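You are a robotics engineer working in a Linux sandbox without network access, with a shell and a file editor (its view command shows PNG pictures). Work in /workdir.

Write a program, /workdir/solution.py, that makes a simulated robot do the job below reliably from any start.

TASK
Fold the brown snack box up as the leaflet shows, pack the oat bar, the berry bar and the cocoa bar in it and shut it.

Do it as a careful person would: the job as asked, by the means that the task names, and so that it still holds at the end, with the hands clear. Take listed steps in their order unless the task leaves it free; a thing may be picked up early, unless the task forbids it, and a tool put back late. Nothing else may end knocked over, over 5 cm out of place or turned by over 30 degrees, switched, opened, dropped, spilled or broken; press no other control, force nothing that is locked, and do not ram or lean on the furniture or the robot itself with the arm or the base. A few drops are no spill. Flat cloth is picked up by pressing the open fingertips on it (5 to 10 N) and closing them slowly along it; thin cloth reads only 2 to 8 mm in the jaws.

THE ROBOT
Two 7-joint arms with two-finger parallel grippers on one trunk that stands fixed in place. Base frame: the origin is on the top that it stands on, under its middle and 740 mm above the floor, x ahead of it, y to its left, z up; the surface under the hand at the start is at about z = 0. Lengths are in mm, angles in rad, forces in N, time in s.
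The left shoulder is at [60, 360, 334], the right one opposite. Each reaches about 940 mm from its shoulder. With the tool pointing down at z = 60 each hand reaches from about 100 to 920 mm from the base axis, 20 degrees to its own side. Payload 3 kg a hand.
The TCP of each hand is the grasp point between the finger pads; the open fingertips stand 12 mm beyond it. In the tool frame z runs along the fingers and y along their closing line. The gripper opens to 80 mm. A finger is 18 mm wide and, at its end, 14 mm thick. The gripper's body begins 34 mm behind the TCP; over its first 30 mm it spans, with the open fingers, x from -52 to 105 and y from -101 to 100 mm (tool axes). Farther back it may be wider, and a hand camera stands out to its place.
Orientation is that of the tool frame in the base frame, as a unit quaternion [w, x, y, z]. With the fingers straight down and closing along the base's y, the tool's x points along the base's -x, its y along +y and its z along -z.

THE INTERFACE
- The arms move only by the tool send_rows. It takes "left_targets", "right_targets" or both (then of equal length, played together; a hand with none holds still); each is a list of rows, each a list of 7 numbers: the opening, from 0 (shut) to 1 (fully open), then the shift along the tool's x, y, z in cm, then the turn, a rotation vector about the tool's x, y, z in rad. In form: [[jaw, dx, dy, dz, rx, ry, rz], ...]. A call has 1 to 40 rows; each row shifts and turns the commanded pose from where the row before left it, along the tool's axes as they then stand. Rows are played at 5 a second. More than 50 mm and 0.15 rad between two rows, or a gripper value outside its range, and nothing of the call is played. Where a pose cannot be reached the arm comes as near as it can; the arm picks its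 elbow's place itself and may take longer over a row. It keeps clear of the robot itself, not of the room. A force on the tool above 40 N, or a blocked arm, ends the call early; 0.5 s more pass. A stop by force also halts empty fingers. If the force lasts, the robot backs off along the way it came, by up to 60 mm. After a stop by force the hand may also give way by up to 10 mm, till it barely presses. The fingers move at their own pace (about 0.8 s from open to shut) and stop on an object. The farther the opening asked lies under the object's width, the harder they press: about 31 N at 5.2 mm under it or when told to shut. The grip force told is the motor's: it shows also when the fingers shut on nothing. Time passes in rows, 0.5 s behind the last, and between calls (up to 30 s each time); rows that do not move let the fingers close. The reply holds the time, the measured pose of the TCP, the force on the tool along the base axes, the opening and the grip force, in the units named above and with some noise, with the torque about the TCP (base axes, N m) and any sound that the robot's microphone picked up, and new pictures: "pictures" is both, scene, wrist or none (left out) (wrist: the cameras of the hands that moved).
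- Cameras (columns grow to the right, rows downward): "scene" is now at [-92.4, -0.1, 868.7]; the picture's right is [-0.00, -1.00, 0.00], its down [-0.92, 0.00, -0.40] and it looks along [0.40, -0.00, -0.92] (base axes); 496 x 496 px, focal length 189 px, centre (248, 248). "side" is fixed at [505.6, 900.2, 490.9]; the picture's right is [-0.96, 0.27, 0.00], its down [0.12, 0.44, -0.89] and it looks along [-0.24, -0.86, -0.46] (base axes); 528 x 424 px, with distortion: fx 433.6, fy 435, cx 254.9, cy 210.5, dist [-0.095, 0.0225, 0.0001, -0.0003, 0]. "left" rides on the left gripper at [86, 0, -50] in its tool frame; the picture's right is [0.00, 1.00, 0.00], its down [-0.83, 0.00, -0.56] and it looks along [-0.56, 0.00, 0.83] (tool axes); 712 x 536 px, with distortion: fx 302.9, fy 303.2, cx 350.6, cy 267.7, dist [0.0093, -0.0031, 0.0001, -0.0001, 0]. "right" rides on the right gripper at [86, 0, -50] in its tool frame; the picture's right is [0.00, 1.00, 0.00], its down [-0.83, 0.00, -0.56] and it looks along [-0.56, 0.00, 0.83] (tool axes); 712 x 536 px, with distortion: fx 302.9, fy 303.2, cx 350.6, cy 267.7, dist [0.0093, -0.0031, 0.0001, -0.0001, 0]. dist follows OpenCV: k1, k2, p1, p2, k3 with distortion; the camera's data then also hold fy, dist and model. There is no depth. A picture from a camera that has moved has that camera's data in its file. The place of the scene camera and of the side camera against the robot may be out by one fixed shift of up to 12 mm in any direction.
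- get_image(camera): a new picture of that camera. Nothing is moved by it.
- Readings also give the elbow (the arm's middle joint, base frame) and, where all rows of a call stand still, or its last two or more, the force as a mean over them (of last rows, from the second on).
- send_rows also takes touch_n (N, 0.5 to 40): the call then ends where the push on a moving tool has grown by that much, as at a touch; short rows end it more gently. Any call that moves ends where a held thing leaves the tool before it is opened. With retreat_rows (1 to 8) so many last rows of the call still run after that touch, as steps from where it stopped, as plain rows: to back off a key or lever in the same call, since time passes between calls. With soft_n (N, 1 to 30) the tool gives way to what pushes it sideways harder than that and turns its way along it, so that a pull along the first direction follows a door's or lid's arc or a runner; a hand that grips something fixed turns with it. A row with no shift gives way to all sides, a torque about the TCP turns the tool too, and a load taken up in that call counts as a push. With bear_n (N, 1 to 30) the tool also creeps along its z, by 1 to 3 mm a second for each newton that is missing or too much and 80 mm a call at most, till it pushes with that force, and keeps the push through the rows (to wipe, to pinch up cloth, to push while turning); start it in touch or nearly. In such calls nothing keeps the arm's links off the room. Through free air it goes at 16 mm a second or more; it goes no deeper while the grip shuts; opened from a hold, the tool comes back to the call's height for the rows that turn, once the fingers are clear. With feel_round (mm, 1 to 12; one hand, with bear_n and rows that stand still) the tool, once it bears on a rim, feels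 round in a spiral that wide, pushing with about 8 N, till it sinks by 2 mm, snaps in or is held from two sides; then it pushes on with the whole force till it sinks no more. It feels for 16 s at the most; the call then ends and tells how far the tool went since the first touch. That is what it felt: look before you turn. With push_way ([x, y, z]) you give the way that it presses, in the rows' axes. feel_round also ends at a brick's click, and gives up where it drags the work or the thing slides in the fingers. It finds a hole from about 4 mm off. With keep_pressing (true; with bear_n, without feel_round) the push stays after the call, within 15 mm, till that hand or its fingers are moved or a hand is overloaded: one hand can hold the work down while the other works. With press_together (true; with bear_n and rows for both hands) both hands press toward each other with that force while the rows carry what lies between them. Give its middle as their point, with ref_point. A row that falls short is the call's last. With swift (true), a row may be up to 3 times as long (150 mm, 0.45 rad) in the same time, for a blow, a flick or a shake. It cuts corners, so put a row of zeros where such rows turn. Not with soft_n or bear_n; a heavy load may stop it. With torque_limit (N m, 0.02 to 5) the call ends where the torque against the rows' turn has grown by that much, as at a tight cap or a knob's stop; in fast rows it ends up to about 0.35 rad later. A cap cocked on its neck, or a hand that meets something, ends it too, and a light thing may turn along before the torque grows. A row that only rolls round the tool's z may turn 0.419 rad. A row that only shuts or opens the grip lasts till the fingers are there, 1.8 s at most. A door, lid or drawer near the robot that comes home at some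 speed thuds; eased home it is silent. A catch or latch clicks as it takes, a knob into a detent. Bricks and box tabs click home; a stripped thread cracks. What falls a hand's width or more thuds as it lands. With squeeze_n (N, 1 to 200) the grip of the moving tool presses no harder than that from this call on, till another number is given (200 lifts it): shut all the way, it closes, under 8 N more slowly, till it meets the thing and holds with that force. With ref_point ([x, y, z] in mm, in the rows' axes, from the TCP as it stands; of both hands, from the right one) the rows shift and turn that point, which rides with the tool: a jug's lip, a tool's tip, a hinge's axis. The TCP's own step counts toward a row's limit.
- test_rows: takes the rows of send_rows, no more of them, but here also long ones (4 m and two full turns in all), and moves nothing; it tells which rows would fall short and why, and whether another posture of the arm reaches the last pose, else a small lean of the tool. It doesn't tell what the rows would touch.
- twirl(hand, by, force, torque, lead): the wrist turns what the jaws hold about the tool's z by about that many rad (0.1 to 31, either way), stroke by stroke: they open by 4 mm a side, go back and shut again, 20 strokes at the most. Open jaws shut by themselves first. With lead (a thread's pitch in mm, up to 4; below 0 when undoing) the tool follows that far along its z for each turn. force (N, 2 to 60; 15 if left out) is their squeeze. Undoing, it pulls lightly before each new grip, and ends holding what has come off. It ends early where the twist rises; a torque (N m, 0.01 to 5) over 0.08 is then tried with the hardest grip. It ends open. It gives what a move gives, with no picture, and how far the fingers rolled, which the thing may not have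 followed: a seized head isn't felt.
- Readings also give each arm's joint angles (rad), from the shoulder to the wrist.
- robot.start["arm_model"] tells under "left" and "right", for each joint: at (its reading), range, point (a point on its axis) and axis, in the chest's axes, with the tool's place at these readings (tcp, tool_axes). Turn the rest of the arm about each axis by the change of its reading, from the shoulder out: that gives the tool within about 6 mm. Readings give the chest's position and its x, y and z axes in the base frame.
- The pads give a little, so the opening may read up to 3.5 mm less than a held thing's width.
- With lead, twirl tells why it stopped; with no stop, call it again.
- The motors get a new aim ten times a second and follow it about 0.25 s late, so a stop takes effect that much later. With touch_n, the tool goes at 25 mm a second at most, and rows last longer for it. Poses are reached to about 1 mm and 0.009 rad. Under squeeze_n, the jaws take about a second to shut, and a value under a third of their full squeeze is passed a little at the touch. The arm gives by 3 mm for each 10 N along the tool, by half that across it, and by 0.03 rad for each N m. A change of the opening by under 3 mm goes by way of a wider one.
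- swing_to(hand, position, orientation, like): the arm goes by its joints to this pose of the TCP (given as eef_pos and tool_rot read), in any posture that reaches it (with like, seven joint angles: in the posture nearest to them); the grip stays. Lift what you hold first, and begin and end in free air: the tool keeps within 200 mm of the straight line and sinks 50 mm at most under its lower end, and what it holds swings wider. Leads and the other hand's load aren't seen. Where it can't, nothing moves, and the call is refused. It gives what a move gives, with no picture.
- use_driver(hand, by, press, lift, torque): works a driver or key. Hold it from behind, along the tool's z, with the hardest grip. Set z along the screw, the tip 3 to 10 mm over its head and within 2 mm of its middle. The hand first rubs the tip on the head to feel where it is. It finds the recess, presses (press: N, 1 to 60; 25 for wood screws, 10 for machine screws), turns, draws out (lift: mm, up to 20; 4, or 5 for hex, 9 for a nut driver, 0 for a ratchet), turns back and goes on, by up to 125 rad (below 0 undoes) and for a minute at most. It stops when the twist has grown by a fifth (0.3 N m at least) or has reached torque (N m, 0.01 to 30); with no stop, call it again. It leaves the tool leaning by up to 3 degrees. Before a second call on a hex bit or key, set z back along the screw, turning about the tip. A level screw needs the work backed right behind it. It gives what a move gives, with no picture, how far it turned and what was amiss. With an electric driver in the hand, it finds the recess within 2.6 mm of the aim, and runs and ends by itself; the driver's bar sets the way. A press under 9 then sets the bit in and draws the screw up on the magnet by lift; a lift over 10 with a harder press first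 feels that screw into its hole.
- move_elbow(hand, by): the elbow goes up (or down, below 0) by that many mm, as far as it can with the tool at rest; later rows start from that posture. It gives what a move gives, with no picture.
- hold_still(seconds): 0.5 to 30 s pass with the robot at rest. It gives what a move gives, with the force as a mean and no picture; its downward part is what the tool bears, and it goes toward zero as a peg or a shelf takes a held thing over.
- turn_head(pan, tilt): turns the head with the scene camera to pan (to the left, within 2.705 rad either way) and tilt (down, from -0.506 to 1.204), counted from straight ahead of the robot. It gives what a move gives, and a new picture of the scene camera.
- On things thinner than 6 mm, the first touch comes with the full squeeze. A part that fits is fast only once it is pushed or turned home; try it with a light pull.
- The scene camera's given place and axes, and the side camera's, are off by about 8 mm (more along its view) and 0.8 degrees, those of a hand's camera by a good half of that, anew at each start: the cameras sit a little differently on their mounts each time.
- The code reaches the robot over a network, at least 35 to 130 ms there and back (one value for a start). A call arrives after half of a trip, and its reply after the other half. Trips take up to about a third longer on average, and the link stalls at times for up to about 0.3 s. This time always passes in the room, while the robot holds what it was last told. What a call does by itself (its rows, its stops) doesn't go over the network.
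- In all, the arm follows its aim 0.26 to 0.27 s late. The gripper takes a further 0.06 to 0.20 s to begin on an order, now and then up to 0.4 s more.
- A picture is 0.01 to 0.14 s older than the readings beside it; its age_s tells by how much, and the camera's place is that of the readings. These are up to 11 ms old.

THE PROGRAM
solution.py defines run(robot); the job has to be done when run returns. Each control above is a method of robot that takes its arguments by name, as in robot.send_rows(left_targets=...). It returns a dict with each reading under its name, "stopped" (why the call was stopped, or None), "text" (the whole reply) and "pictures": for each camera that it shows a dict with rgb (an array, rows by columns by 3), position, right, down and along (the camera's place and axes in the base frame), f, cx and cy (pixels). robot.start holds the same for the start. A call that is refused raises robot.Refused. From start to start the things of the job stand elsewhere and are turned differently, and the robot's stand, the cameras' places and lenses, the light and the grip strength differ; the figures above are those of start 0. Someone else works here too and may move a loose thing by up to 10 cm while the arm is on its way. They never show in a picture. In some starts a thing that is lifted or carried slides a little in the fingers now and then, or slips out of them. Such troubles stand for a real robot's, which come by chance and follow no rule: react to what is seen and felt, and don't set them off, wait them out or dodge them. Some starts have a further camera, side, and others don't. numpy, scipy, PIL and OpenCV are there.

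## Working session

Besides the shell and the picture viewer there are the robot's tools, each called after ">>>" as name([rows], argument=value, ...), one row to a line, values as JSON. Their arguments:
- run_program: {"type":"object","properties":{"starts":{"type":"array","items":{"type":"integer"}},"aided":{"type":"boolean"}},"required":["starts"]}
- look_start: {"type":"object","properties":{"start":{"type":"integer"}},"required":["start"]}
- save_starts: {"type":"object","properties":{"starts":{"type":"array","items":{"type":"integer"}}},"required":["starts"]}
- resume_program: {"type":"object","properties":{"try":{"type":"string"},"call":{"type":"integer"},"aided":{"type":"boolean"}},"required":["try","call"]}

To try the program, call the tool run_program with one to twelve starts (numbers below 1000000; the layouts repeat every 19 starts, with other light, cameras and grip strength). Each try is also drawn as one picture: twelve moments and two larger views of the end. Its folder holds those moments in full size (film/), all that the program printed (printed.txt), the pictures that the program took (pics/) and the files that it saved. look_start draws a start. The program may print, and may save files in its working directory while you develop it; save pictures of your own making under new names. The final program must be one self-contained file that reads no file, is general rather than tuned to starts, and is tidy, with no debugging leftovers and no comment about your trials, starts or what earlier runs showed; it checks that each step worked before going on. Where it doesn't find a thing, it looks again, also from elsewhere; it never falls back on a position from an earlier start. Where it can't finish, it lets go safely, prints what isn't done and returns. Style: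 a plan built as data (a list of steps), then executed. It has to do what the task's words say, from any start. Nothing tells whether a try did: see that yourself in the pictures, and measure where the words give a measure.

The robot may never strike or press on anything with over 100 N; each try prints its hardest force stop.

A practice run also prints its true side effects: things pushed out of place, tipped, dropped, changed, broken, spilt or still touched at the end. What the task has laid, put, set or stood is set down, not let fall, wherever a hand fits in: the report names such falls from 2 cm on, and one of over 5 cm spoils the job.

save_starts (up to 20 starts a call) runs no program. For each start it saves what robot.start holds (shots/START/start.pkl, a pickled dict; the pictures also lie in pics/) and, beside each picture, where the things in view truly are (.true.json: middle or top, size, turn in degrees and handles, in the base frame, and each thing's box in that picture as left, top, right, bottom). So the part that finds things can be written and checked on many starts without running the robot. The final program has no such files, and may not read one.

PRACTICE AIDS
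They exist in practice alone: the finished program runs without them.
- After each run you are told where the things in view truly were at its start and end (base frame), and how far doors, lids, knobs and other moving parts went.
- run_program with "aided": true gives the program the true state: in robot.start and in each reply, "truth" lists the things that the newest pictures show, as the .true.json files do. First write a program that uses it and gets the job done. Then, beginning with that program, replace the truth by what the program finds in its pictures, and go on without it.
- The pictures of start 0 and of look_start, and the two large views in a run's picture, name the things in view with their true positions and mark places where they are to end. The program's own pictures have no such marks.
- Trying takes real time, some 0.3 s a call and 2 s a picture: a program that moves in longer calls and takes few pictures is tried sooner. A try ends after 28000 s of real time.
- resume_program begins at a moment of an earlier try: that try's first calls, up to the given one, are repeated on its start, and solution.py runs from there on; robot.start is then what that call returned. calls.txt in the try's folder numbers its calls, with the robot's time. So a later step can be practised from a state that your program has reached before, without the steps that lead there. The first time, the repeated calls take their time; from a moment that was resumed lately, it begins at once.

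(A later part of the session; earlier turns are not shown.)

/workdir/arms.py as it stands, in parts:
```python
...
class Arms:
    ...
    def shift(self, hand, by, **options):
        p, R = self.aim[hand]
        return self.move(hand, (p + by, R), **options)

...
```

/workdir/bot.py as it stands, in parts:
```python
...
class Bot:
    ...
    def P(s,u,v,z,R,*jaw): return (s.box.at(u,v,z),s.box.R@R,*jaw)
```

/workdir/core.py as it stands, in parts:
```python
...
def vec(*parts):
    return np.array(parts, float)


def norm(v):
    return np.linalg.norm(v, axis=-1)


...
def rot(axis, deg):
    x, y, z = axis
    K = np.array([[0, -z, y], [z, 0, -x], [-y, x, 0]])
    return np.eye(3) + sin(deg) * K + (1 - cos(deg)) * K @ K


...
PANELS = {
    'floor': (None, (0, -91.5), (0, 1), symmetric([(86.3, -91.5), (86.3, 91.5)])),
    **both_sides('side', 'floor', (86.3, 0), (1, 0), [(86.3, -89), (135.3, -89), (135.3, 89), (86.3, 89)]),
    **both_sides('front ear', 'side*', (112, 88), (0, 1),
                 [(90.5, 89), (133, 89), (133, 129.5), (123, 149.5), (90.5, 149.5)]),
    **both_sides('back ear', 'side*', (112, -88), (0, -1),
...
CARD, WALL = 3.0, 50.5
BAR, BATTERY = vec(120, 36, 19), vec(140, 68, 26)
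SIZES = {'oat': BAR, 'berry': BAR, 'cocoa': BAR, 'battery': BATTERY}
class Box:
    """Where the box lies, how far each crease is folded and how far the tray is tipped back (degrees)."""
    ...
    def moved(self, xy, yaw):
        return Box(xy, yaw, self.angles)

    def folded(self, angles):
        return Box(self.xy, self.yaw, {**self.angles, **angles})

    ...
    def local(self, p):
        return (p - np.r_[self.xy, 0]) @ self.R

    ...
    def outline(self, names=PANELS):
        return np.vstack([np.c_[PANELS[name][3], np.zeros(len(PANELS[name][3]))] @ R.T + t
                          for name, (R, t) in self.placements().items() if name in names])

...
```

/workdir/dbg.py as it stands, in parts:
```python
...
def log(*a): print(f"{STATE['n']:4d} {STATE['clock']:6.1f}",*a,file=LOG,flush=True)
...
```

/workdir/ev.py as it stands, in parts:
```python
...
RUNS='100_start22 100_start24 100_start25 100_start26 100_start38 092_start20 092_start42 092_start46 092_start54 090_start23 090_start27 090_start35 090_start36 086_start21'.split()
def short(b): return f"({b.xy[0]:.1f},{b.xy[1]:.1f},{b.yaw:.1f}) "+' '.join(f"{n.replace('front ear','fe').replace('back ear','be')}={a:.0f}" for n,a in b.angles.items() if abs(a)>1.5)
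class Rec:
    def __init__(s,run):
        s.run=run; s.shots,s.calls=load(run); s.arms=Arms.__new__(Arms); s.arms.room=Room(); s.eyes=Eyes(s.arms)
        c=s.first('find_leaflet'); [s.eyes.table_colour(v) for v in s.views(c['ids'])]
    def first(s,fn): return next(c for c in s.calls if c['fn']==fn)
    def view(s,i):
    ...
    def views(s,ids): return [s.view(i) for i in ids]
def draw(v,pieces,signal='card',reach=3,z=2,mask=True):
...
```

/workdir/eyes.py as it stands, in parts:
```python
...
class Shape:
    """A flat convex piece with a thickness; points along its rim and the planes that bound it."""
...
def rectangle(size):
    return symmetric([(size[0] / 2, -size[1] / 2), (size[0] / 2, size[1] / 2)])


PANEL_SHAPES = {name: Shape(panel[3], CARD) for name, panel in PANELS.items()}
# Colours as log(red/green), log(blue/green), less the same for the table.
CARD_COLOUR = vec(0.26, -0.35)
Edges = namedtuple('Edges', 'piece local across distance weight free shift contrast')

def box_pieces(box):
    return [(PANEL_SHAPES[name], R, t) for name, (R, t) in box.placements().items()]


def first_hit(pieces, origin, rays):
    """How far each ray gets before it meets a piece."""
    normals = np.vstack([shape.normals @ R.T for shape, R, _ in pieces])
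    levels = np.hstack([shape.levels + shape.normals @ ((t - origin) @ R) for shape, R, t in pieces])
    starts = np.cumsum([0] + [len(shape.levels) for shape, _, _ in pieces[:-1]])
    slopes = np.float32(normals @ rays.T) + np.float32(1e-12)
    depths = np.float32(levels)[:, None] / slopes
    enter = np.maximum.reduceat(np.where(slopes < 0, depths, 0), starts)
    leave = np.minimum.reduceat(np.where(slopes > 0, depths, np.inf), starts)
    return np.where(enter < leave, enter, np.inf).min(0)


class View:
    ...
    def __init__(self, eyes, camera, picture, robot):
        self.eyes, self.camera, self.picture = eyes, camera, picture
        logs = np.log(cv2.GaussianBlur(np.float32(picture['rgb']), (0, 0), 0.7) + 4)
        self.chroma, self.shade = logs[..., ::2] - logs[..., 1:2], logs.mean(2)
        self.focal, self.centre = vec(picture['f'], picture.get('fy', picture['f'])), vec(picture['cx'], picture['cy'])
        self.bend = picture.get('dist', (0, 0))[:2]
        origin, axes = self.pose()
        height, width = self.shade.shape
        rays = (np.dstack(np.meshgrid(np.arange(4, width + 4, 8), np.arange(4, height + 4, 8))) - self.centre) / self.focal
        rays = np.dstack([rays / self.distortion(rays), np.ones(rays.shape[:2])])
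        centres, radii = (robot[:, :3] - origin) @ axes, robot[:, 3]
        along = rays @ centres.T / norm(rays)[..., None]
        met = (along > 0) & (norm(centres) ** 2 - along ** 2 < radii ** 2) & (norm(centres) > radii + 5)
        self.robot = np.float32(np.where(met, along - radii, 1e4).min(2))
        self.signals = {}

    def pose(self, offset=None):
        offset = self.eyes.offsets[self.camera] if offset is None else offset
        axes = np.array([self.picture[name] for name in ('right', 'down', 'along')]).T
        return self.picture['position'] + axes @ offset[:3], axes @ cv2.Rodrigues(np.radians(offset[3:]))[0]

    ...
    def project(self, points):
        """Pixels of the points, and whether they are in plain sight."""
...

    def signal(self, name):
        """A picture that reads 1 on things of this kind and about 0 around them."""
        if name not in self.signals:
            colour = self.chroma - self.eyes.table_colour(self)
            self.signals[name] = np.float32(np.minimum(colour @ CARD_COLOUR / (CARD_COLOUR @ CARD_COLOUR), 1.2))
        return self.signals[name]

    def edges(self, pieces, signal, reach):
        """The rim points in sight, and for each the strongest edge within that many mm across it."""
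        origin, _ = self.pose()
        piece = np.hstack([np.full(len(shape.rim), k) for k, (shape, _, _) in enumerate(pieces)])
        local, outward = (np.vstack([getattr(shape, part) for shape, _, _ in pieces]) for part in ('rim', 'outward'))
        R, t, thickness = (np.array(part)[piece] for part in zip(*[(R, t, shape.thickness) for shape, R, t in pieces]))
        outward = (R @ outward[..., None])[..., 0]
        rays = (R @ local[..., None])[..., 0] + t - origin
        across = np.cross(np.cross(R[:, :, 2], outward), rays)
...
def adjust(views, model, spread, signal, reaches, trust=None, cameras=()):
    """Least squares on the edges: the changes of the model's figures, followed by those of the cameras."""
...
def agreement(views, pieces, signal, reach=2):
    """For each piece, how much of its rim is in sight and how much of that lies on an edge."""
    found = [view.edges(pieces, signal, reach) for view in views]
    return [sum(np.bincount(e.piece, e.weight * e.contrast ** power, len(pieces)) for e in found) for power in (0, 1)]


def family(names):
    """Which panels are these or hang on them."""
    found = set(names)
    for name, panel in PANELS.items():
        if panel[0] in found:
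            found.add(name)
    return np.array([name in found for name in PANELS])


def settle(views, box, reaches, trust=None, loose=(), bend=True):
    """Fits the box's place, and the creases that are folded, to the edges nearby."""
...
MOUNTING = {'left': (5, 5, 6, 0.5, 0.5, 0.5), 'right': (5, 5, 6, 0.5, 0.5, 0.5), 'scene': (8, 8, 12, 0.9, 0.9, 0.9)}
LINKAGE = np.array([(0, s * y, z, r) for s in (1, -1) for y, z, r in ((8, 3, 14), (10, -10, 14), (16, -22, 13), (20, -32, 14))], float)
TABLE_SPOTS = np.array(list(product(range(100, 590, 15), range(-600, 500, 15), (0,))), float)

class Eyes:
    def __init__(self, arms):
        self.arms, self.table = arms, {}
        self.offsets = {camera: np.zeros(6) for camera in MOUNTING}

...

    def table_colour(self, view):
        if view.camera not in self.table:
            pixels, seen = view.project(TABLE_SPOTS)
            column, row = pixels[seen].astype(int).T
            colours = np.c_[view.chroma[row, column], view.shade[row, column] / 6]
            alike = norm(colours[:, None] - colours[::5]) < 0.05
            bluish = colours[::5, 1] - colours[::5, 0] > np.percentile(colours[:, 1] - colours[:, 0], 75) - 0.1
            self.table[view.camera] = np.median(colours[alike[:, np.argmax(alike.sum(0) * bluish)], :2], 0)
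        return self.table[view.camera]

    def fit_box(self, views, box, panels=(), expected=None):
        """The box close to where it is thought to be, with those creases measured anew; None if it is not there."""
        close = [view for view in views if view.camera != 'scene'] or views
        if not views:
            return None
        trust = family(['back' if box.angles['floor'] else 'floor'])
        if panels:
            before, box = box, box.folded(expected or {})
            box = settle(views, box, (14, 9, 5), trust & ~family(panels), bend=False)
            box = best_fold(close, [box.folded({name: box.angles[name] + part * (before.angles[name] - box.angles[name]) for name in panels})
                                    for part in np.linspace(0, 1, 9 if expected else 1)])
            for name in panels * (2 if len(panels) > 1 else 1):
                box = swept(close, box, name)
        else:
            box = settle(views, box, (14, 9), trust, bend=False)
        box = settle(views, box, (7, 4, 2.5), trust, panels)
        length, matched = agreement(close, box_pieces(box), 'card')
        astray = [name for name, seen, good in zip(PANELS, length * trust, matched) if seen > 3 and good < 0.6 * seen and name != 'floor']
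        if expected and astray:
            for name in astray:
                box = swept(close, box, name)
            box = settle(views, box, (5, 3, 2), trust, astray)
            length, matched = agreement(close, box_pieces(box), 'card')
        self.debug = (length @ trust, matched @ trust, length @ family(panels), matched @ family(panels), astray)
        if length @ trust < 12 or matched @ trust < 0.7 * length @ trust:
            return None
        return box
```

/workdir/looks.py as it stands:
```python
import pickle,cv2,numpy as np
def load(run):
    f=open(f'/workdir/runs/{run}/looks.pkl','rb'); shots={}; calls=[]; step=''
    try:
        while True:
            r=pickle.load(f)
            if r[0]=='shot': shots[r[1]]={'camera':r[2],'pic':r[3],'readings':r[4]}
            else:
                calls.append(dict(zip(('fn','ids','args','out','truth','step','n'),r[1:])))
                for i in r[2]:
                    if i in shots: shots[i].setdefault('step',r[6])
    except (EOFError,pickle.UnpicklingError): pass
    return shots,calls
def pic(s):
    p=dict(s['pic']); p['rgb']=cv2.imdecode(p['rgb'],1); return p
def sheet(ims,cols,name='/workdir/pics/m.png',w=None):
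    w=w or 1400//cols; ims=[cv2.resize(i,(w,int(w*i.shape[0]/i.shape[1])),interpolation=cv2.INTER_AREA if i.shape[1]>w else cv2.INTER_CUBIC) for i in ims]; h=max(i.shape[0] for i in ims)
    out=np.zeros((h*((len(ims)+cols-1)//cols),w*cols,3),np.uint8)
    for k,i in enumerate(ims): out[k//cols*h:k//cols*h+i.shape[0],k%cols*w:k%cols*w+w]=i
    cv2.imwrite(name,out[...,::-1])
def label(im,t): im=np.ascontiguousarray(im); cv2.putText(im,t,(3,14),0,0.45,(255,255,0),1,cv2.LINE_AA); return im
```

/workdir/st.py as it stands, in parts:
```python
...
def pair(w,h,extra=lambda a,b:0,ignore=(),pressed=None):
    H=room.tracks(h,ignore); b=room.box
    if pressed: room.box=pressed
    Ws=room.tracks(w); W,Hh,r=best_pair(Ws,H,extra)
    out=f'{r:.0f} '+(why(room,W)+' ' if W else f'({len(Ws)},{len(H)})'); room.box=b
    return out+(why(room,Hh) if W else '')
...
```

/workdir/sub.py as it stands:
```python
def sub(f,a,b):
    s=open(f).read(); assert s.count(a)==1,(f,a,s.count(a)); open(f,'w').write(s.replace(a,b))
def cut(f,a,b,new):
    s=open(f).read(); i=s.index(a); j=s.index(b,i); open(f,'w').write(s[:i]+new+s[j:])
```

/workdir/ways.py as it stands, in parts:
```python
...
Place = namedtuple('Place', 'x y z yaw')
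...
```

View /workdir/pics/m.png

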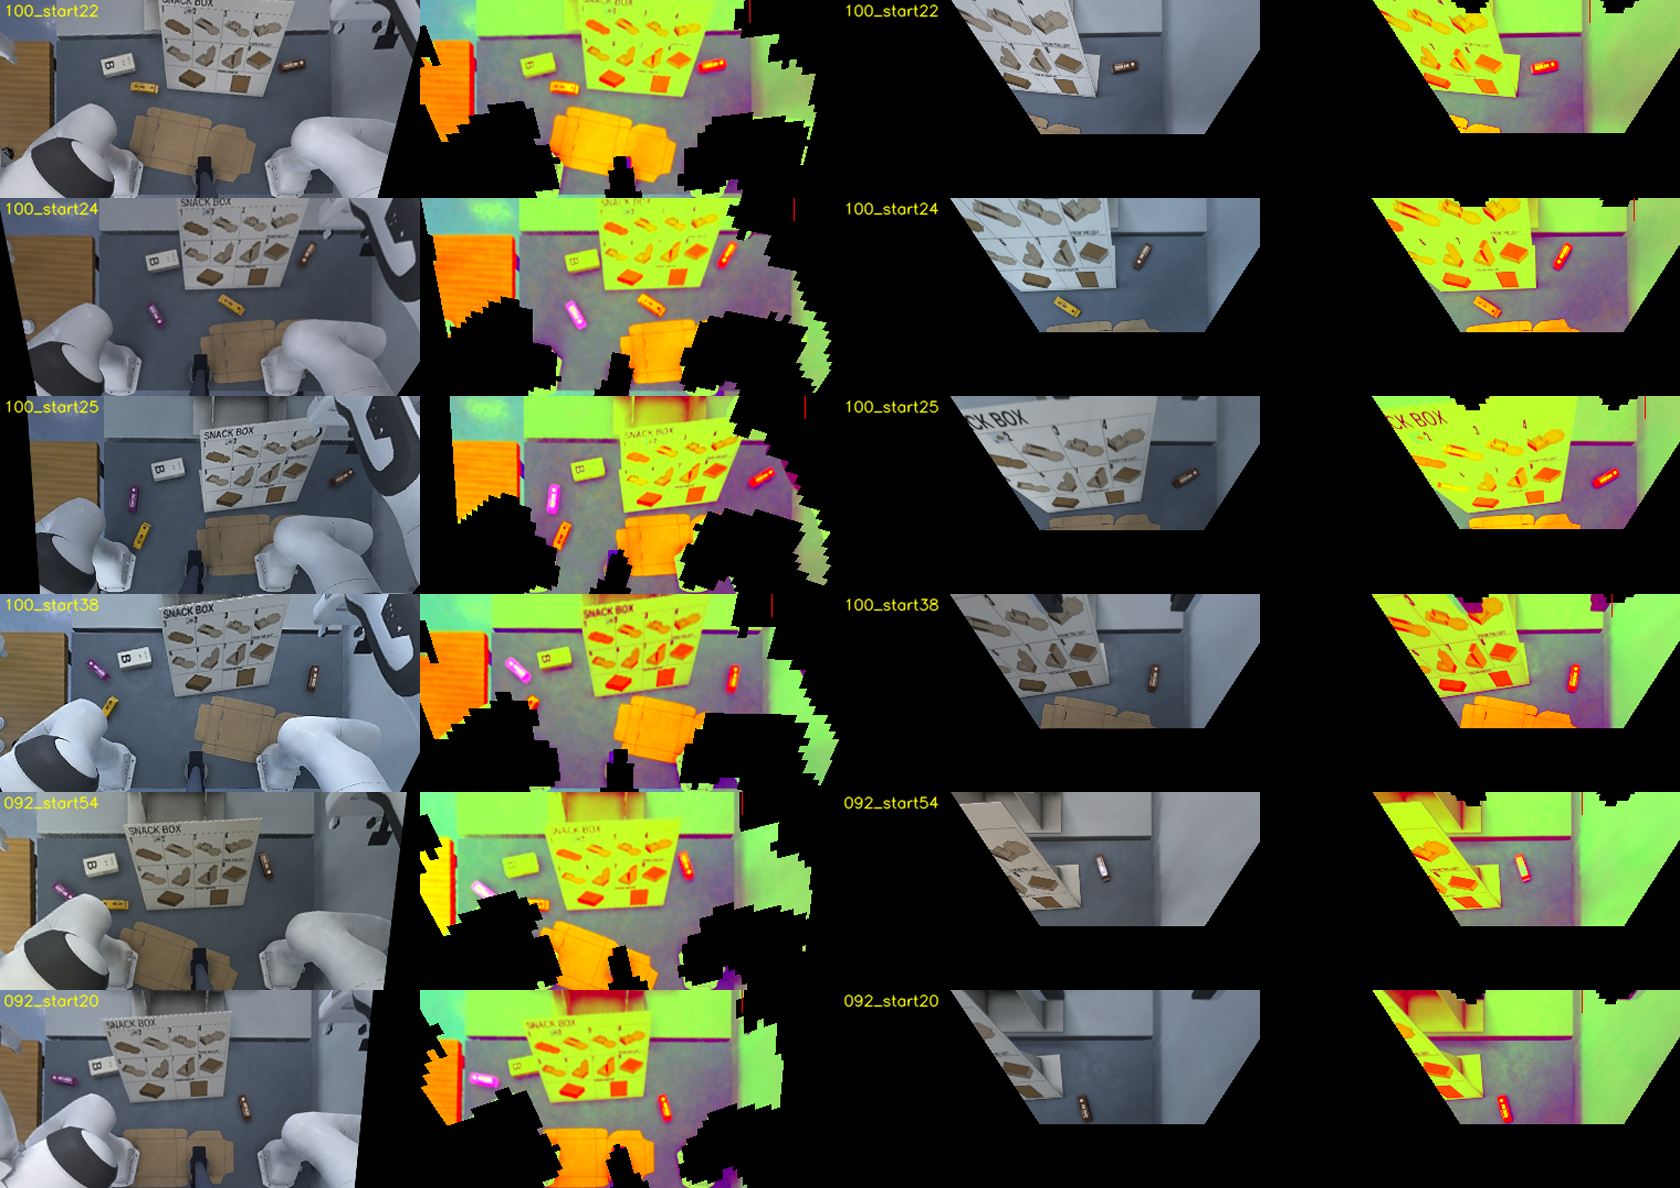

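```bash
cd /workdir && export OMP_NUM_THREADS=1 && cat sub.py && cp eyes.py eyes_old.py && python3 - <<'E'
from sub import *
f='eyes.py'
sub(f,'''# Colours as log(red/green), log(blue/green), less the same for the table.
CARD_COLOUR = vec(0.26, -0.35)
''','''SHEET = Shape(rectangle((301, 420)), 2, 10)
BAR_BODY, BAR_ENDS = Shape(rectangle((96, 34)), 16, 4), Shape(rectangle((119, 35)), 1, 4)
BATTERY_SHAPE = Shape(rectangle(BATTERY), BATTERY[2])
# Colours as log(red/green), log(blue/green) and a seventh of log(brightness), less the same for the table.
COLOURS = {'table': vec(0, 0, 0), 'card': vec(0.26, -0.35, 0.02), 'pale': vec(0.1, -0.13, 0.07), 'wood': vec(0.4, -0.72, 0.02),
           'oat': vec(0.35, -1.05, 0.02), 'berry': vec(0.6, 0.4, 0), 'cocoa': vec(0.38, -0.24, -0.05)}
GROUNDS = {'card': ['table'], 'pale': ['table'], 'oat': ['card', 'cocoa'], 'berry': ['table', 'card', 'cocoa'],
           'cocoa': ['table', 'card', 'berry']}
''')
sub(f,'''def first_hit(''','''def sheet_pieces(xy, yaw):
    R = rot(Z, yaw)
    return [(SHEET, R @ rot(Y, -61.5), np.r_[xy, 0] + R @ vec(-23, 0, 132))]


def thing_pieces(name, place):
    R, foot = rot(Z, place.yaw), vec(*place[:3])
    return [(BATTERY_SHAPE, R, foot)] if name == 'battery' else [(BAR_BODY, R, foot + 1.5 * Z), (BAR_ENDS, R, foot + 9 * Z)]


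def grid(*axes):
    return np.stack(np.meshgrid(*axes, indexing='ij'), -1).astype(float)


def first_hit(''')
cut(f,'''        self.chroma, self.shade = logs''','''        self.focal, self''','''        self.shade = logs.mean(2)
        self.colour = np.dstack([logs[..., ::2] - logs[..., 1:2], self.shade / 7])
''')
sub(f,'''        self.signals = {}
''','''        self.colour -= eyes.table_colour(self)
        self.kinds = np.argmin([norm(self.colour - np.float32(colour)) for colour in COLOURS.values()], 0).astype(np.uint8)
        self.signals = {}
''')
cut(f,'''    def signal(self, name):''','''    def edges(''','''    def sample(self, image, points, screens=()):
        """What the image holds at the points, and whether they are in sight past these pieces."""
        pixels, seen = self.project(points)
        if screens and seen.any():
            rays = points[seen] - self.pose()[0]
            seen[seen] = first_hit(screens, self.pose()[0], rays) > 1
        pixels = np.where(seen[..., None], pixels + 0.5, 0).astype(int)
        return image[pixels[..., 1], pixels[..., 0]], seen

    def signal(self, kind):
        """A picture that reads 1 on things of this kind and about 0 on what they lie on."""
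        if kind not in self.signals:
            ways = [(COLOURS[ground], (COLOURS[kind] - COLOURS[ground]) * (1, 1, kind != 'card')) for ground in GROUNDS[kind]]
            parts = np.min([(self.colour - start) @ way / (way @ way) for start, way in ways], 0)
            self.signals[kind] = np.float32(np.clip(parts, -0.1, 1.2))
        return self.signals[kind]

''')
cut(f,'''    def table_colour(self, view):''','''    def fit_box(''','''    def table_colour(self, view):
        """The commonest of the bluish colours that this camera's first picture shows where the table is."""
        if view.camera not in self.table:
            colours, seen = view.sample(view.colour, TABLE_SPOTS)
            colours = colours[seen]
            alike = norm(colours[:, None] - colours[::5]) < 0.05
            bluish = colours[::5, 1] - colours[::5, 0] > np.percentile(colours[:, 1] - colours[:, 0], 75) - 0.1
            self.table[view.camera] = np.median(colours[alike[:, np.argmax(alike.sum(0) * bluish)]], 0)
        return self.table[view.camera]

    def screens(self):
        room = self.arms.room
        return sheet_pieces(*room.easel) + box_pieces(room.box)

    def find_table(self, views):
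        """The table's right and left end: the longest straight steps in brightness or colour."""
        ys = np.arange(-950, 900, 4)
        points, steps = grid(range(120, 590, 20), ys, [0])[:, :, 0], np.zeros((2, len(ys)))
        for view, (k, side) in product(views, enumerate((-1, 1))):
            (inner, seen), (outer, also) = (view.sample(view.colour, points + side * out * Y, self.screens()) for out in (-10, 10))
            step = norm((outer - inner) * (1, 1, 7)) if side > 0 else 7 * (outer - inner)[..., 2] * (norm(outer) < 0.09)
            steps[k] += (np.tanh(step / 0.2) * seen * also * (norm(inner) < 0.06) * (side * ys > 350)).sum(0)
        steps = cv2.blur(steps, (3, 1))
        return tuple(ys[steps.argmax(1)]) if steps.max(1).min() > 5 else None

    def bare(self, views, points):
        """Whether these points are seen to be bare table."""
        found = [view.sample(view.colour, points, self.screens()) for view in views]
        return np.any([seen & (norm(colour) < 0.09) for colour, seen in found], 0).all(-1)

    def find_leaflet(self, views):
        _, R, t = sheet_pieces((0, 0), 0)[0]
        inside = (SHEET.rim - 11 * SHEET.outward)[::2] @ R.T + t
        outside = (SHEET.rim + 14 * SHEET.outward)[::3] @ R.T + t
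        places = grid(range(250, 640, 12), range(-420, 360, 12), range(-25, 26, 5)).reshape(-1, 3)
        scene = [view for view in views if view.camera == 'scene']
        scores = coverage(scene, 'pale', places, inside) + coverage(scene, 'table', places, outside[outside[:, 2] < 40], 0)
        x, y, yaw = places[np.argmax(scores)]
        offsets = dict(self.offsets)
        by = adjust(views, lambda by: sheet_pieces((x + by[0], y + by[1]), yaw + by[2]), (20, 20, 5), 'pale',
                    (20, 14, 9, 6, 4), cameras=() if self.calibrated else tuple(MOUNTING))
        place = vec(x, y) + by[:2], yaw + by[2]
        length, matched = agreement(views, sheet_pieces(*place), 'pale', 4)
        self.offsets = offsets
        self.debug = (length, matched, scores.max(), by)
        return place if matched.sum() > max(40, 0.5 * length.sum()) else None

    def find_thing(self, views, name):
        """Where a bar or the battery lies."""
        kind, (length, width, height) = 'pale' if name == 'battery' else name, SIZES[name]
        room, screens = self.arms.room, self.screens()
        spots = grid(range(-20, 600, 5), range(-840, 760, 5), [0.7 * height]).reshape(-1, 3)
        found = [view.sample(view.kinds, spots, screens) for view in views]
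        hits = np.any([seen & (kinds == list(COLOURS).index(kind)) for kinds, seen in found], 0)
        dense = cv2.blur(np.float32(hits).reshape(124, -1), (9, 9)).ravel()
        spots = spots[np.argsort(-dense)[:min(500, (dense > 0.2).sum())]]
        if not len(spots):
            return None
        places = np.array([(x, y, yaw) for x, y, _ in spots for yaw in range(0, 180, 15)])
        inside = grid(np.linspace(-0.43, 0.43, 8) * length, (-0.33 * width, 0.33 * width), [0.7 * height]).reshape(-1, 3)
        outside = np.vstack([grid(np.linspace(-0.4, 0.4, 4) * length, (-width / 2 - 16, width / 2 + 16), [height / 2]),
                             grid((-length / 2 - 14, length / 2 + 14), (-8, 8), [height / 2])]).reshape(-1, 3)
        scores = coverage(views, kind, places, inside, 0, screens) - coverage(views, kind, places, outside, 0, screens)
        best = (0, None)
        for x, y, yaw in peaks(places, scores, 3):
            z = CARD * any(cv2.pointPolygonTest(np.float32(room.box.outline([panel])[:, :2]), (x, y), False) > 0 for panel in PANELS)
            by = adjust(views, lambda by: thing_pieces(name, Place(x + by[0], y + by[1], z, yaw + by[2])), (10, 10, 10), kind,
                        (12, 8, 5, 3))
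            place = Place(x + by[0], y + by[1], z, yaw + by[2])
            shares = [np.sum(agreement([view], thing_pieces(name, place), kind, 3), 1) for view in views]
            whole = sum(len(shape.rim) for shape, _, _ in thing_pieces(name, place)[-1:])
            best = max(best, (max(matched for _, matched in shares) / whole, place), key=lambda pair: pair[0])
        self.debug = best[0]
        return best[1] if best[0] > 0.5 else None

    def find_box(self, views, box, panels=(), expected=None):
        """Like fit_box, for a box that may lie anywhere."""
        turn = 88 if abs(box.angles['lid']) < 45 and not expected else 40
        places = grid(range(0, 520, 14), range(-420, 460, 14), box.yaw + np.arange(-turn, turn + 1, 8)).reshape(-1, 3)
        found = []
        for shape in [box] + [box.folded(expected)] * bool(expected):
            inside = np.vstack([(shape.rim - 9 * shape.outward)[2::8] @ R.T + t for shape, R, t in box_pieces(shape.moved((0, 0), 0))])
            likely = places[np.argsort(-coverage(views, 'card', places, inside[::8], 1.5))[:3000]]
            for x, y, yaw in peaks(likely, coverage(views, 'card', likely, inside, 1.5), 3):
                near = settle(views, shape.moved((x, y), yaw), (25, 18, 12), bend=False)
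                found.append((agreement(views, box_pieces(near), 'card', 8)[1].sum(), near))
        near = max(found, key=lambda pair: pair[0])[1]
        return self.fit_box(views, box.moved(near.xy, near.yaw), panels, expected)

    def calibrate(self, views, box):
        """Fits the cameras' mounts to their pictures of the flat blank; returns the blank if they then agree."""
        self.offsets = {camera: np.zeros(6) for camera in MOUNTING}
        by = adjust(views, lambda by: box_pieces(box.moved(box.xy + by[:2], box.yaw + by[2])), (20, 20, 5), 'card',
                    (22, 16, 12, 8, 5, 3, 2, 2), cameras=tuple(MOUNTING))
        box = box.moved(box.xy + by[:2], box.yaw + by[2])
        shares = [np.sum(agreement([view for view in views if view.camera == camera], box_pieces(box), 'card'), 1) for camera in MOUNTING]
        self.calibrated = all(matched > max(60, 0.8 * length) for length, matched in shares)
        self.debug = shares
        return box if self.calibrated else None

''')
sub(f,'''        self.arms, self.table = arms, {}
''','''        self.arms, self.table, self.calibrated = arms, {}, False
''')
sub(f,'''def family(names):''','''def coverage(views, kind, places, points, penalty=1, screens=()):
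    """For each place (x, y, yaw): how many of the points then show that kind of colour, less those that show another."""
    turns, score = np.exp(1j * np.radians(places[:, 2:])), 0
    flat = places[:, :1] + 1j * places[:, 1:2] + turns * (points[:, 0] + 1j * points[:, 1])
    for view in views:
        kinds, seen = view.sample(view.kinds, np.dstack([flat.real, flat.imag, np.broadcast_to(points[:, 2], flat.shape)]), screens)
        score = score + (seen * np.where(kinds == list(COLOURS).index(kind), 1, -penalty)).sum(1)
    return score


def peaks(places, scores, count):
    """The best places that differ from each other."""
    for _ in range(count):
        best = places[np.argmax(scores)]
        yield best
        scores = np.where(norm((places - best) * (1, 1, 2)) < 50, -np.inf, scores)


def family(names):''')
sub(f,'''TABLE_SPOTS = np.array(list(product(range(100, 590, 15), range(-600, 500, 15), (0,))), float)''','''TABLE_SPOTS = grid(range(100, 590, 15), range(-600, 500, 15), [0]).reshape(-1, 3)''')
sub('ev.py','''[s.eyes.table_colour(v) for v in s.views(c['ids'])]''','''s.views(c['ids'])''')
sub('ev.py','''    def first(s,fn)''','''    def know(s,c): s.arms.room.box=Box(**c['truth']['box']); s.arms.room.easel=c['truth']['easel']
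    def first(s,fn)''')
E
cat > t1.py <<'E'
from ev import *
OFF=pickle.load(open('off.pkl','rb'))
for run in RUNS:
    r=Rec(run); n=0
    for c in r.calls:
        if c['fn']=='calibrate': r.eyes.offsets=OFF[run]; r.eyes.calibrated=True
        if c['fn']=='find_leaflet' and n<9:
            V=r.views(c['ids']); t=time.time(); f=r.eyes.find_leaflet(V); t=time.time()-t; T=c['truth']['easel']; n+=1
            print(run[-2:],c['ids'],T[0],T[1],None if f is None else np.r_[f[0]-T[0],f[1]-T[1]].round(1),*[np.round(d) for d in r.eyes.debug],f'{t:.1f}s')
E
python3 t1.py
```

```text
def sub(f,a,b):
    s=open(f).read(); assert s.count(a)==1,(f,a,s.count(a)); open(f,'w').write(s.replace(a,b))
def cut(f,a,b,new):
    s=open(f).read(); i=s.index(a); j=s.index(b,i); open(f,'w').write(s[:i]+new+s[j:])
22 [1, 2, 3] [473. -60.] -6.0 [ 0.4 -2.8  0.4] [241.] [183.] 86 [-5.  9. -1.] 1.3s
22 [4, 5] [473. -60.] -6.0 [ 0.4 -8.6  0.3] [167.] [132.] 87 [ 7.  3. -1.] 1.1s
22 [6, 7] [473. -60.] -6.0 [-3.  -2.   0.3] [165.] [132.] 87 [ 4. 10. -1.] 0.9s
22 [11, 12] [473. -60.] -6.0 [-1.2 -2.1  0.7] [203.] [154.] 86 [-6. 10. -0.] 1.1s
22 [13, 14, 15] [473. -60.] -6.0 [40.2  0.2  6.2] [261.] [198.] 89 [-1. 12.  0.] 0.9s
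22 [16, 17] [473. -60.] -6.0 [41.  -7.2  6.3] [168.] [126.] 89 [0. 5. 0.] 1.0s
22 [18, 19] [514. -60.] 0.0 [-3.8  0.6  0.5] [166.] [125.] 87 [-4. 13.  0.] 0.9s
22 [161, 162] [517. -60.] -1.0 [3.5 1.1 0.4] [211.] [157.] 89 [ 6.  1. -1.] 1.0s
22 [163, 164, 165] [475. -62.] -6.0 [ 3.5  0.2 -0.2] [260.] [196.] 87 [ 0. -2. -1.] 0.9s
24 [1, 2, 3] [ 484. -136.] 2.0 [ -4.  -14.1   0.1] [275.] [191.] 87 [-10.   6.   2.] 1.1s
24 [4, 5] [ 484. -136.] 2.0 [-5.2 -3.2 -0.5] [187.] [132.] 87 [-11.  17.   1.] 0.9s
24 [6, 7, 8] [ 514. -136.] 0.0 [-3.4 -6.3  0.1] [273.] [201.] 89 [-3.  2.  0.] 0.9s
24 [155, 156] [499.  27.] -3.0 [ 1.2 -2.4  0.3] [160.] [128.] 60 [-2.  1.  2.] 1.0s
24 [157, 158, 159] [499.  27.] -3.0 [1.8 1.1 0.2] [263.] [191.] 80 [-1. -8.  2.] 0.9s
24 [160, 161] [499.  27.] -3.0 [2.2 1.1 0.9] [168.] [122.] 80 [-1. -8.  3.] 1.1s
24 [162, 163] [499.  27.] -3.0 [ 5.2  1.6 -1.3] [167.] [126.] 80 [ 2. -7.  1.] 0.8s
24 [164, 165] [499.  27.] -3.0 [ 3.  -0.7  0.3] [149.] [122.] 62 [  0. -10.   2.] 1.0s
24 [166, 167] [499.  27.] -3.0 [ 3.4  1.1 -0.1] [193.] [142.] 80 [ 0. -8.  2.] 0.8s
25 [1, 2, 3] [ 388. -236.] 7.0 [4.9 3.6 0.1] [235.] [203.] 80 [ -1. -16.   2.] 1.0s
25 [4, 5] [ 388. -236.] 7.0 [ 0.1 12.9  0. ] [148.] [123.] 85 [-6. -7.  2.] 0.9s
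25 [6, 7, 8] [ 515. -237.] 0.0 [ 7.7  1.2 -0.1] [286.] [249.] 82 [ 9. -8. -0.] 0.9s
25 [156, 157] [ 515. -237.] 0.0 [4.3 1.8 0.1] [140.] [106.] 73 [5. 5. 0.] 1.0s
25 [158, 159, 160] [ 515. -237.] 0.0 [ 3.4 -0.7  0.3] [282.] [235.] 79 [4. 2. 0.] 0.8s
25 [161, 162] [ 515. -237.] 0.0 [ 4.9 -0.8  0.5] [170.] [139.] 88 [6. 2. 1.] 1.0s
25 [163, 164, 165] [ 515. -237.] 0.0 [ 3.  -0.6  0.2] [282.] [235.] 79 [4. 2. 0.] 0.8s
25 [166, 167] [ 515. -237.] 0.0 [ 5.1 -1.2  0.6] [170.] [138.] 88 [6. 2. 1.] 0.9s
25 [168, 169, 170] [ 515. -237.] 0.0 [ 3.3 -0.6  0.2] [281.] [236.] 79 [4. 2. 0.] 1.0s
26 [1, 2, 3] [ 405. -145.] -4.0 [ 1.6 -4.1 -0.6] [261.] [213.] 87 [ 13. -17.   0.] 1.0s
26 [4, 5] [ 405. -145.] -4.0 [-1.6  6.5 -0.3] [182.] [139.] 87 [ 9. -7.  1.] 0.8s
26 [6, 7, 8] [ 514. -144.] 0.0 [ 1.1 -6.1 -0.3] [274.] [237.] 89 [ 13. -18.  -0.] 1.0s
38 [1, 2, 3] [ 461. -100.] 8.0 [-3.4  4.   0.4] [264.] [208.] 83 [  4. -12.  -2.] 1.0s
38 [4, 5] [ 461. -100.] 8.0 [-7.6  7.   0.1] [187.] [133.] 83 [-1. -9. -2.] 0.8s
38 [6, 7, 8] [ 512. -102.] 0.0 [-4.5  8.2  0.5] [258.] [206.] 89 [  6. -10.   1.] 1.1s
20 [1, 2, 3] [402. 109.] 4.0 [-2.8 -0.8 -0.1] [240.] [193.] 89 [ 5.  0. -1.] 1.0s
20 [4, 5] [402. 109.] 4.0 [-4.1 -1.   0. ] [187.] [148.] 89 [ 4.  0. -1.] 0.8s
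20 [9, 10] [402. 109.] 4.0 [-2.  -1.1 -0.2] [177.] [130.] 89 [ 6. -0. -1.] 1.0s
20 [11, 12, 13] [402. 109.] 4.0 [110.6  -4.   -4.6] [277.] [238.] 83 [11. -3. -1.] 0.9s
20 [14, 15] [515. 109.] 0.0 [-1.4  0.8 -0.6] [178.] [152.] 83 [-0.  2. -1.] 1.1s
42 [1, 2, 3] [500. -63.] -1.0 [-3.6 -0.3  0.3] [248.] [199.] 89 [-6.  9. -1.] 0.9s
42 [4, 5] [500. -63.] -1.0 [ -2.8 -10.5   0.3] [165.] [134.] 89 [-5. -2. -1.] 0.9s
42 [6, 7] [500. -63.] -1.0 [-1.6 -3.8  0. ] [167.] [138.] 89 [-4.  5. -1.] 1.1s
46 [1, 2, 3] [415. -79.] 1.0 [-2.8 -4.7  0.2] [253.] [159.] 73 [-6. 12. -4.] 0.9s
46 [4, 5] [415. -79.] 1.0 [-1.7 -8.9  0.1] [200.] [132.] 73 [-5.  8. -4.] 0.8s
46 [6, 7, 8] [415. -79.] 1.0 [ 97.5 -16.   -0.4] [276.] [211.] 85 [-13.   1.   1.] 1.1s
46 [9, 10] [415. -79.] 1.0 [96.2  2.6 -0.4] [165.] [132.] 87 [-15.   8.   1.] 0.8s
46 [11, 12] [514. -79.] 0.0 [ 3.3 -2.8  0.4] [181.] [151.] 87 [-9.  2.  0.] 1.1s
54 [1, 2, 3] [366.  21.] 3.0 [ 2.9  5.3 -0.2] [240.] [202.] 84 [-1.  2.  3.] 1.2s
54 [4, 5] [366.  21.] 3.0 [2.6 5.8 0. ] [172.] [143.] 84 [-1.  3.  3.] 1.0s
54 [6, 7] [366.  21.] 3.0 [-5.2  4.7  0.1] [175.] [151.] 84 [-9.  2.  3.] 1.1s
54 [8, 9] [366.  21.] 3.0 [-0.1  3.9  0.3] [173.] [164.] 68 [ -4. -11.   3.] 0.9s
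54 [13, 14] [366.  21.] 3.0 [-2.1  2.4  0.2] [184.] [151.] 84 [-6. -1.  3.] 1.0s
54 [15, 16, 17] [366.  21.] 3.0 [149.3  -4.4  -2.9] [263.] [208.] 84 [1. 5. 0.] 0.9s
54 [18, 19] [366.  21.] 3.0 [148.2   3.9  -3. ] [175.] [141.] 84 [ 0. 13.  0.] 1.0s
54 [20, 21] [366.  21.] 3.0 [142.3   4.4  -2.8] [149.] [122.] 84 [-6. 13.  0.] 0.8s
54 [22, 23] [516.  21.] 0.0 [-3.9  1.8  0.3] [124.] [124.] 40 [-2. 11.  0.] 1.0s
23 [1, 2, 3] [500. -62.] -1.0 [6.7 6.7 0.6] [258.] [184.] 82 [-7. -7. -0.] 0.9s
23 [4, 5] [500. -62.] -1.0 [ 4.6 12.   0.6] [171.] [124.] 81 [-9. 10. -0.] 0.8s
23 [6, 7] [500. -62.] -1.0 [1.1 2.6 0.5] [168.] [123.] 82 [-13. -11.  -1.] 0.9s
27 [1, 2, 3] [415. -79.] 1.0 [ 1.2  0.  -0.1] [250.] [173.] 74 [10. -7.  1.] 0.9s
27 [4, 5] [415. -79.] 1.0 [ 1.1 -0.8 -0.4] [201.] [141.] 76 [10. -8.  1.] 0.8s
27 [6, 7, 8] [415. -79.] 1.0 [100.6  -1.9  -0.9] [270.] [223.] 89 [14. -9.  0.] 1.2s
27 [9, 10] [415. -79.] 1.0 [101.6  -0.8  -0.7] [164.] [142.] 89 [15. -8.  0.] 0.8s
27 [11, 12] [514. -80.] 0.0 [3.5 0.7 0.2] [183.] [159.] 89 [15. -7.  0.] 1.1s
35 [1, 2, 3] [366.  21.] 3.0 [ 3.5  0.2 -0.4] [239.] [185.] 85 [-12.   9.   3.] 1.0s
35 [4, 5] [366.  21.] 3.0 [ 1.9 16.5 -0.1] [175.] [128.] 87 [-14.  25.   3.] 0.9s
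35 [6, 7] [366.  21.] 3.0 [ 5.6 -2.4 -0.6] [175.] [142.] 85 [-10.   7.   2.] 1.1s
35 [8, 9] [366.  21.] 3.0 [ 5.5 -2.6 -0.3] [171.] [161.] 63 [-11.   6.   3.] 0.9s
35 [13, 14] [366.  21.] 3.0 [ 3.8 -6.6 -0.4] [185.] [146.] 85 [-12.   2.   3.] 0.9s
35 [15, 16, 17] [366.  21.] 3.0 [146.7  -8.2  -3.1] [253.] [198.] 87 [-13.   1.  -0.] 1.2s
35 [18, 19] [366.  21.] 3.0 [150.5 -10.9  -3.1] [176.] [138.] 85 [-9. -2. -0.] 0.9s
35 [20, 21] [366.  21.] 3.0 [150.   -7.   -3.3] [151.] [121.] 87 [-10.   2.  -0.] 1.0s
35 [22, 23] [513.  15.] 0.0 [ 4.7 -5.5  0. ] [107.] [107.] 35 [-8. 10.  0.] 0.8s
36 [1, 2, 3] [ 503. -212.] 4.0 [ 3.7 -0.3 -0.3] [278.] [215.] 83 [-7.  4. -1.] 1.2s
36 [4, 5] [ 503. -212.] 4.0 [-0.   0.  -0.1] [176.] [127.] 89 [-11.   4.  -1.] 0.8s
36 [6, 7, 8] [ 516. -212.] 0.0 [ 6.6  0.7 -0.5] [286.] [213.] 82 [-3.  5. -0.] 1.1s
21 [1, 2, 3] [ 477. -139.] -3.0 [ 5.  -4.7 -0.1] [275.] [205.] 87 [4. 0. 2.] 1.0s
21 [4, 5] [ 477. -139.] -3.0 [4.8 0.6 0.3] [181.] [132.] 87 [4. 6. 2.] 0.9s
21 [6, 7, 8] [ 516. -135.] 0.0 [ 5.1 -1.4  0.2] [273.] [214.] 85 [ 7. -4.  0.] 1.0s
```

```bash
cd /workdir && export OMP_NUM_THREADS=1 && cat > t.py <<'E'
from ev import *
OFF=pickle.load(open('off.pkl','rb')); acc={}; ims=[]
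for run in RUNS:
    r=Rec(run); r.eyes.offsets=OFF[run]; c=r.first('find_leaflet'); V=r.views(c['ids']); P=sheet_pieces(*c['truth']['easel']); _,R,t=P[0]
    for v in V:
        e=v.edges(P,'pale',7); ok=e.contrast>.7
        for l,s,a in zip(e.local[ok],e.shift[ok],e.across[ok]):
            side='bottom' if l[0]<-150 else 'top' if l[0]>150 else 'left' if l[1]>0 else 'right'
            acc.setdefault((side,v.camera),[]).append((s,*(a@R)))
    if run in RUNS[:2]: ims+=[draw(v,P,'pale',4,z=1,mask=False) for v in V]
for k in sorted(acc): A=np.array(acc[k]); print(k,len(A),np.percentile(A[:,0],(25,50,75)),A[:,1:].mean(0))
sheet(ims,3,w=560)
E
python3 t.py
```

```text
('bottom', 'left') 419 [-2.1 -0.7  0. ] [-0.71  0.    0.69]
('bottom', 'right') 488 [-2.1 -1.4 -0.7] [-0.68 -0.    0.72]
('bottom', 'scene') 526 [-2.25 -1.53 -1.4 ] [-0.82 -0.    0.57]
('left', 'left') 74 [1.4 2.1 3.5] [ 0.    0.59 -0.8 ]
('left', 'right') 51 [0.  0.7 1.4] [0.   0.63 0.77]
('left', 'scene') 346 [0.7  0.76 1.48] [0.   0.98 0.14]
('right', 'left') 11 [0.   0.7  1.05] [ 0.   -0.38  0.93]
('right', 'right') 228 [0.  1.4 2.8] [ 0.   -0.93 -0.19]
('right', 'scene') 363 [0.7 1.4 2.1] [-0.   -0.93  0.35]
('top', 'left') 69 [4.2 5.6 5.6] [ 0.99  0.   -0.14]
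('top', 'right') 88 [3.5 4.9 6.3] [ 0.99 -0.   -0.07]
('top', 'scene') 120 [5.6 5.6 6.3] [ 0.95  0.   -0.3 ]
```

View /workdir/pics/m.png

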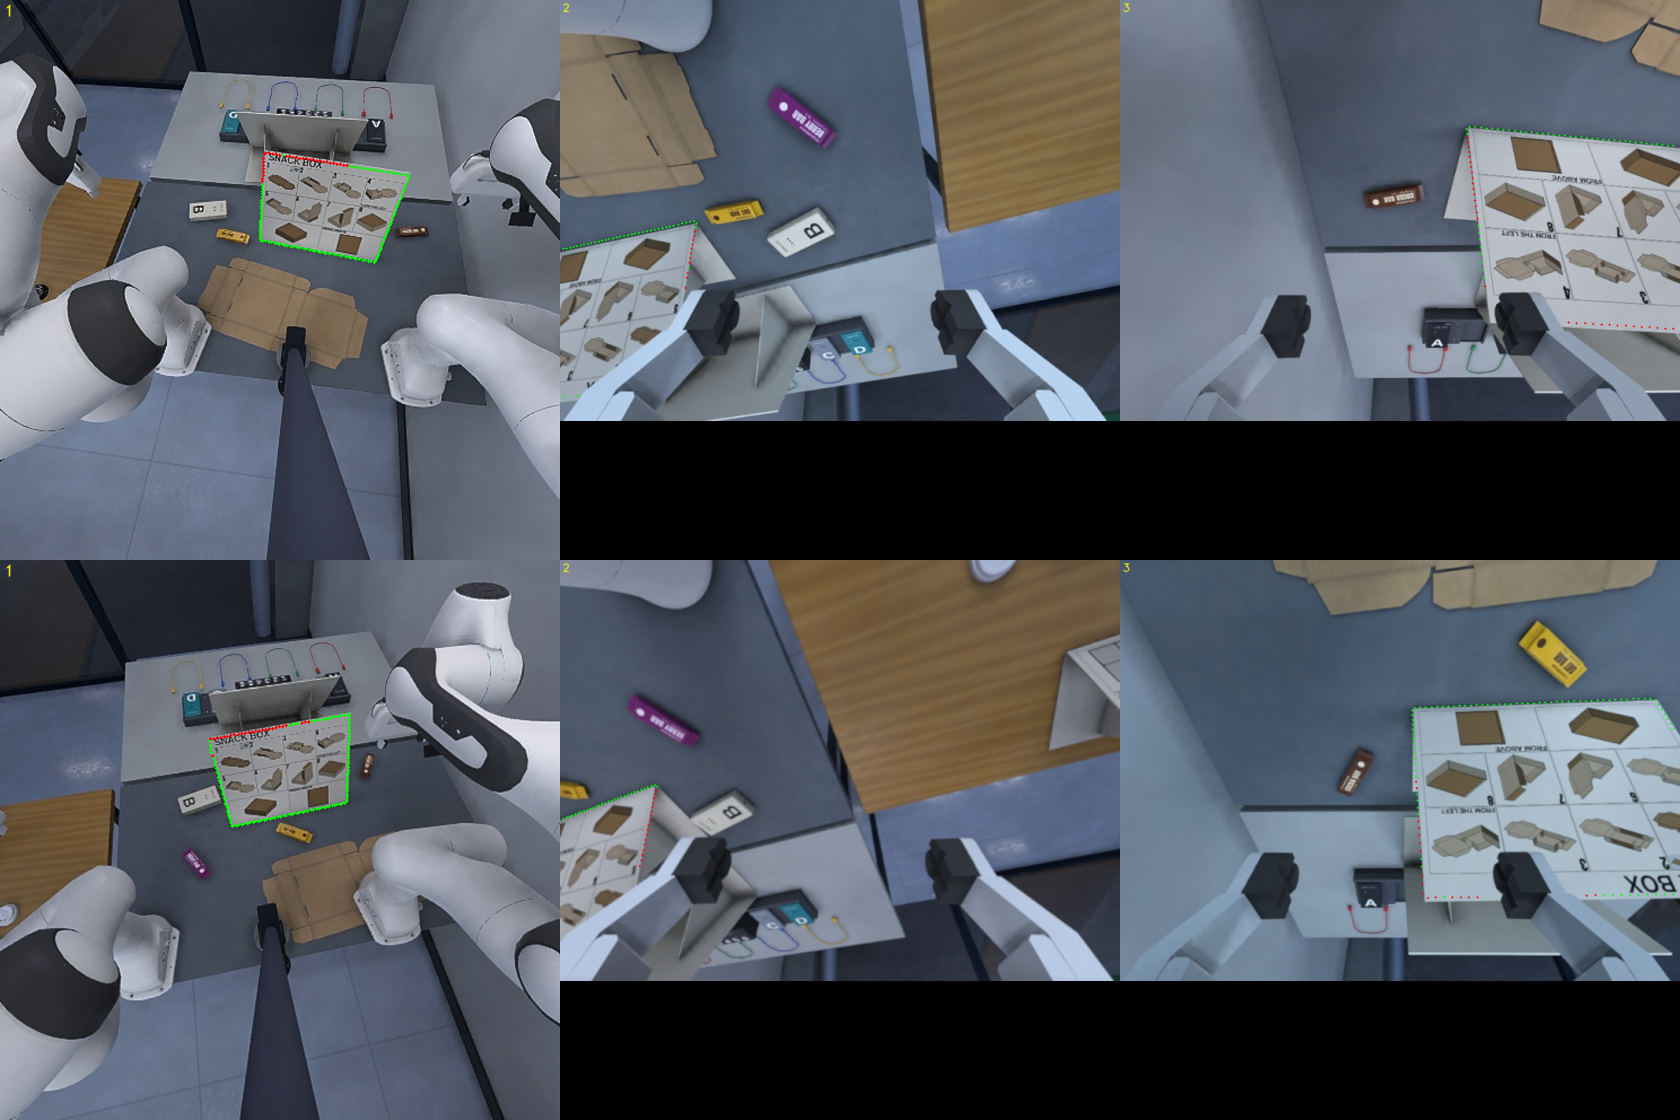

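```bash
cd /workdir && export OMP_NUM_THREADS=1 && python3 - <<'E'
from sub import *
f='eyes.py'
sub(f,"rectangle((301, 420))","rectangle((303, 422))")
sub(f,"rot(Y, -61.5), np.r_[xy, 0] + R @ vec(-23, 0, 132)","rot(Y, -60.6), np.r_[xy, 0] + R @ vec(-19.5, 0, 132)")
E
cat > t2.py <<'E'
from ev import *
OFF=pickle.load(open('off.pkl','rb'))
for run in RUNS[int(sys.argv[1])::2]:
    r=Rec(run); c=r.first('find_leaflet'); V=r.views(c['ids']); T=Box(**c['truth']['box']); r.arms.room.easel=r.eyes.find_leaflet(V)
    t=time.time(); b=r.eyes.find_box(V,Box()); t=time.time()-t
    print(run[-2:],short(T),b and (np.r_[b.xy-T.xy,b.yaw-T.yaw].round(1),short(b)[18:]),np.round(r.eyes.debug[:2]),f'{t:.1f}s',end=' ')
    r.know(c); w=[c['out'] for c in r.calls if c['fn']=='find_wall']; print('table',r.eyes.find_table(V),'wall',w[:1])
    c=r.first('calibrate'); V=r.views(c['ids']); T=Box(**c['truth']['box']); r.know(c); t=time.time(); b=r.eyes.find_box(V[-3:],b or Box())
    b=b and r.eyes.calibrate(V,b); print('    cal',b and np.r_[b.xy-T.xy,b.yaw-T.yaw].round(1),np.round(r.eyes.debug,0).tolist() if b else r.eyes.debug,max(np.abs(r.eyes.offsets[k]-OFF[run][k]).max() for k in OFF[run]).round(1),f'{time.time()-t:.1f}s')
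E
python3 t2.py 0 > o0 2>&1 & python3 t2.py 1 > o1 2>&1; wait; cat o0 o1
```

```text
Traceback (most recent call last):
  File "/workdir/t2.py", line 5, in <module>
    t=time.time(); b=r.eyes.find_box(V,Box()); t=time.time()-t
                     ~~~~~~~~~~~~~~~^^^^^^^^^
  File "<string>", line 1266, in find_box
  File "<string>", line 222, in folded
TypeError: 'NoneType' object is not a mapping
Traceback (most recent call last):
  File "/workdir/t2.py", line 5, in <module>
    t=time.time(); b=r.eyes.find_box(V,Box()); t=time.time()-t
                     ~~~~~~~~~~~~~~~^^^^^^^^^
  File "<string>", line 1266, in find_box
  File "<string>", line 222, in folded
TypeError: 'NoneType' object is not a mapping
```

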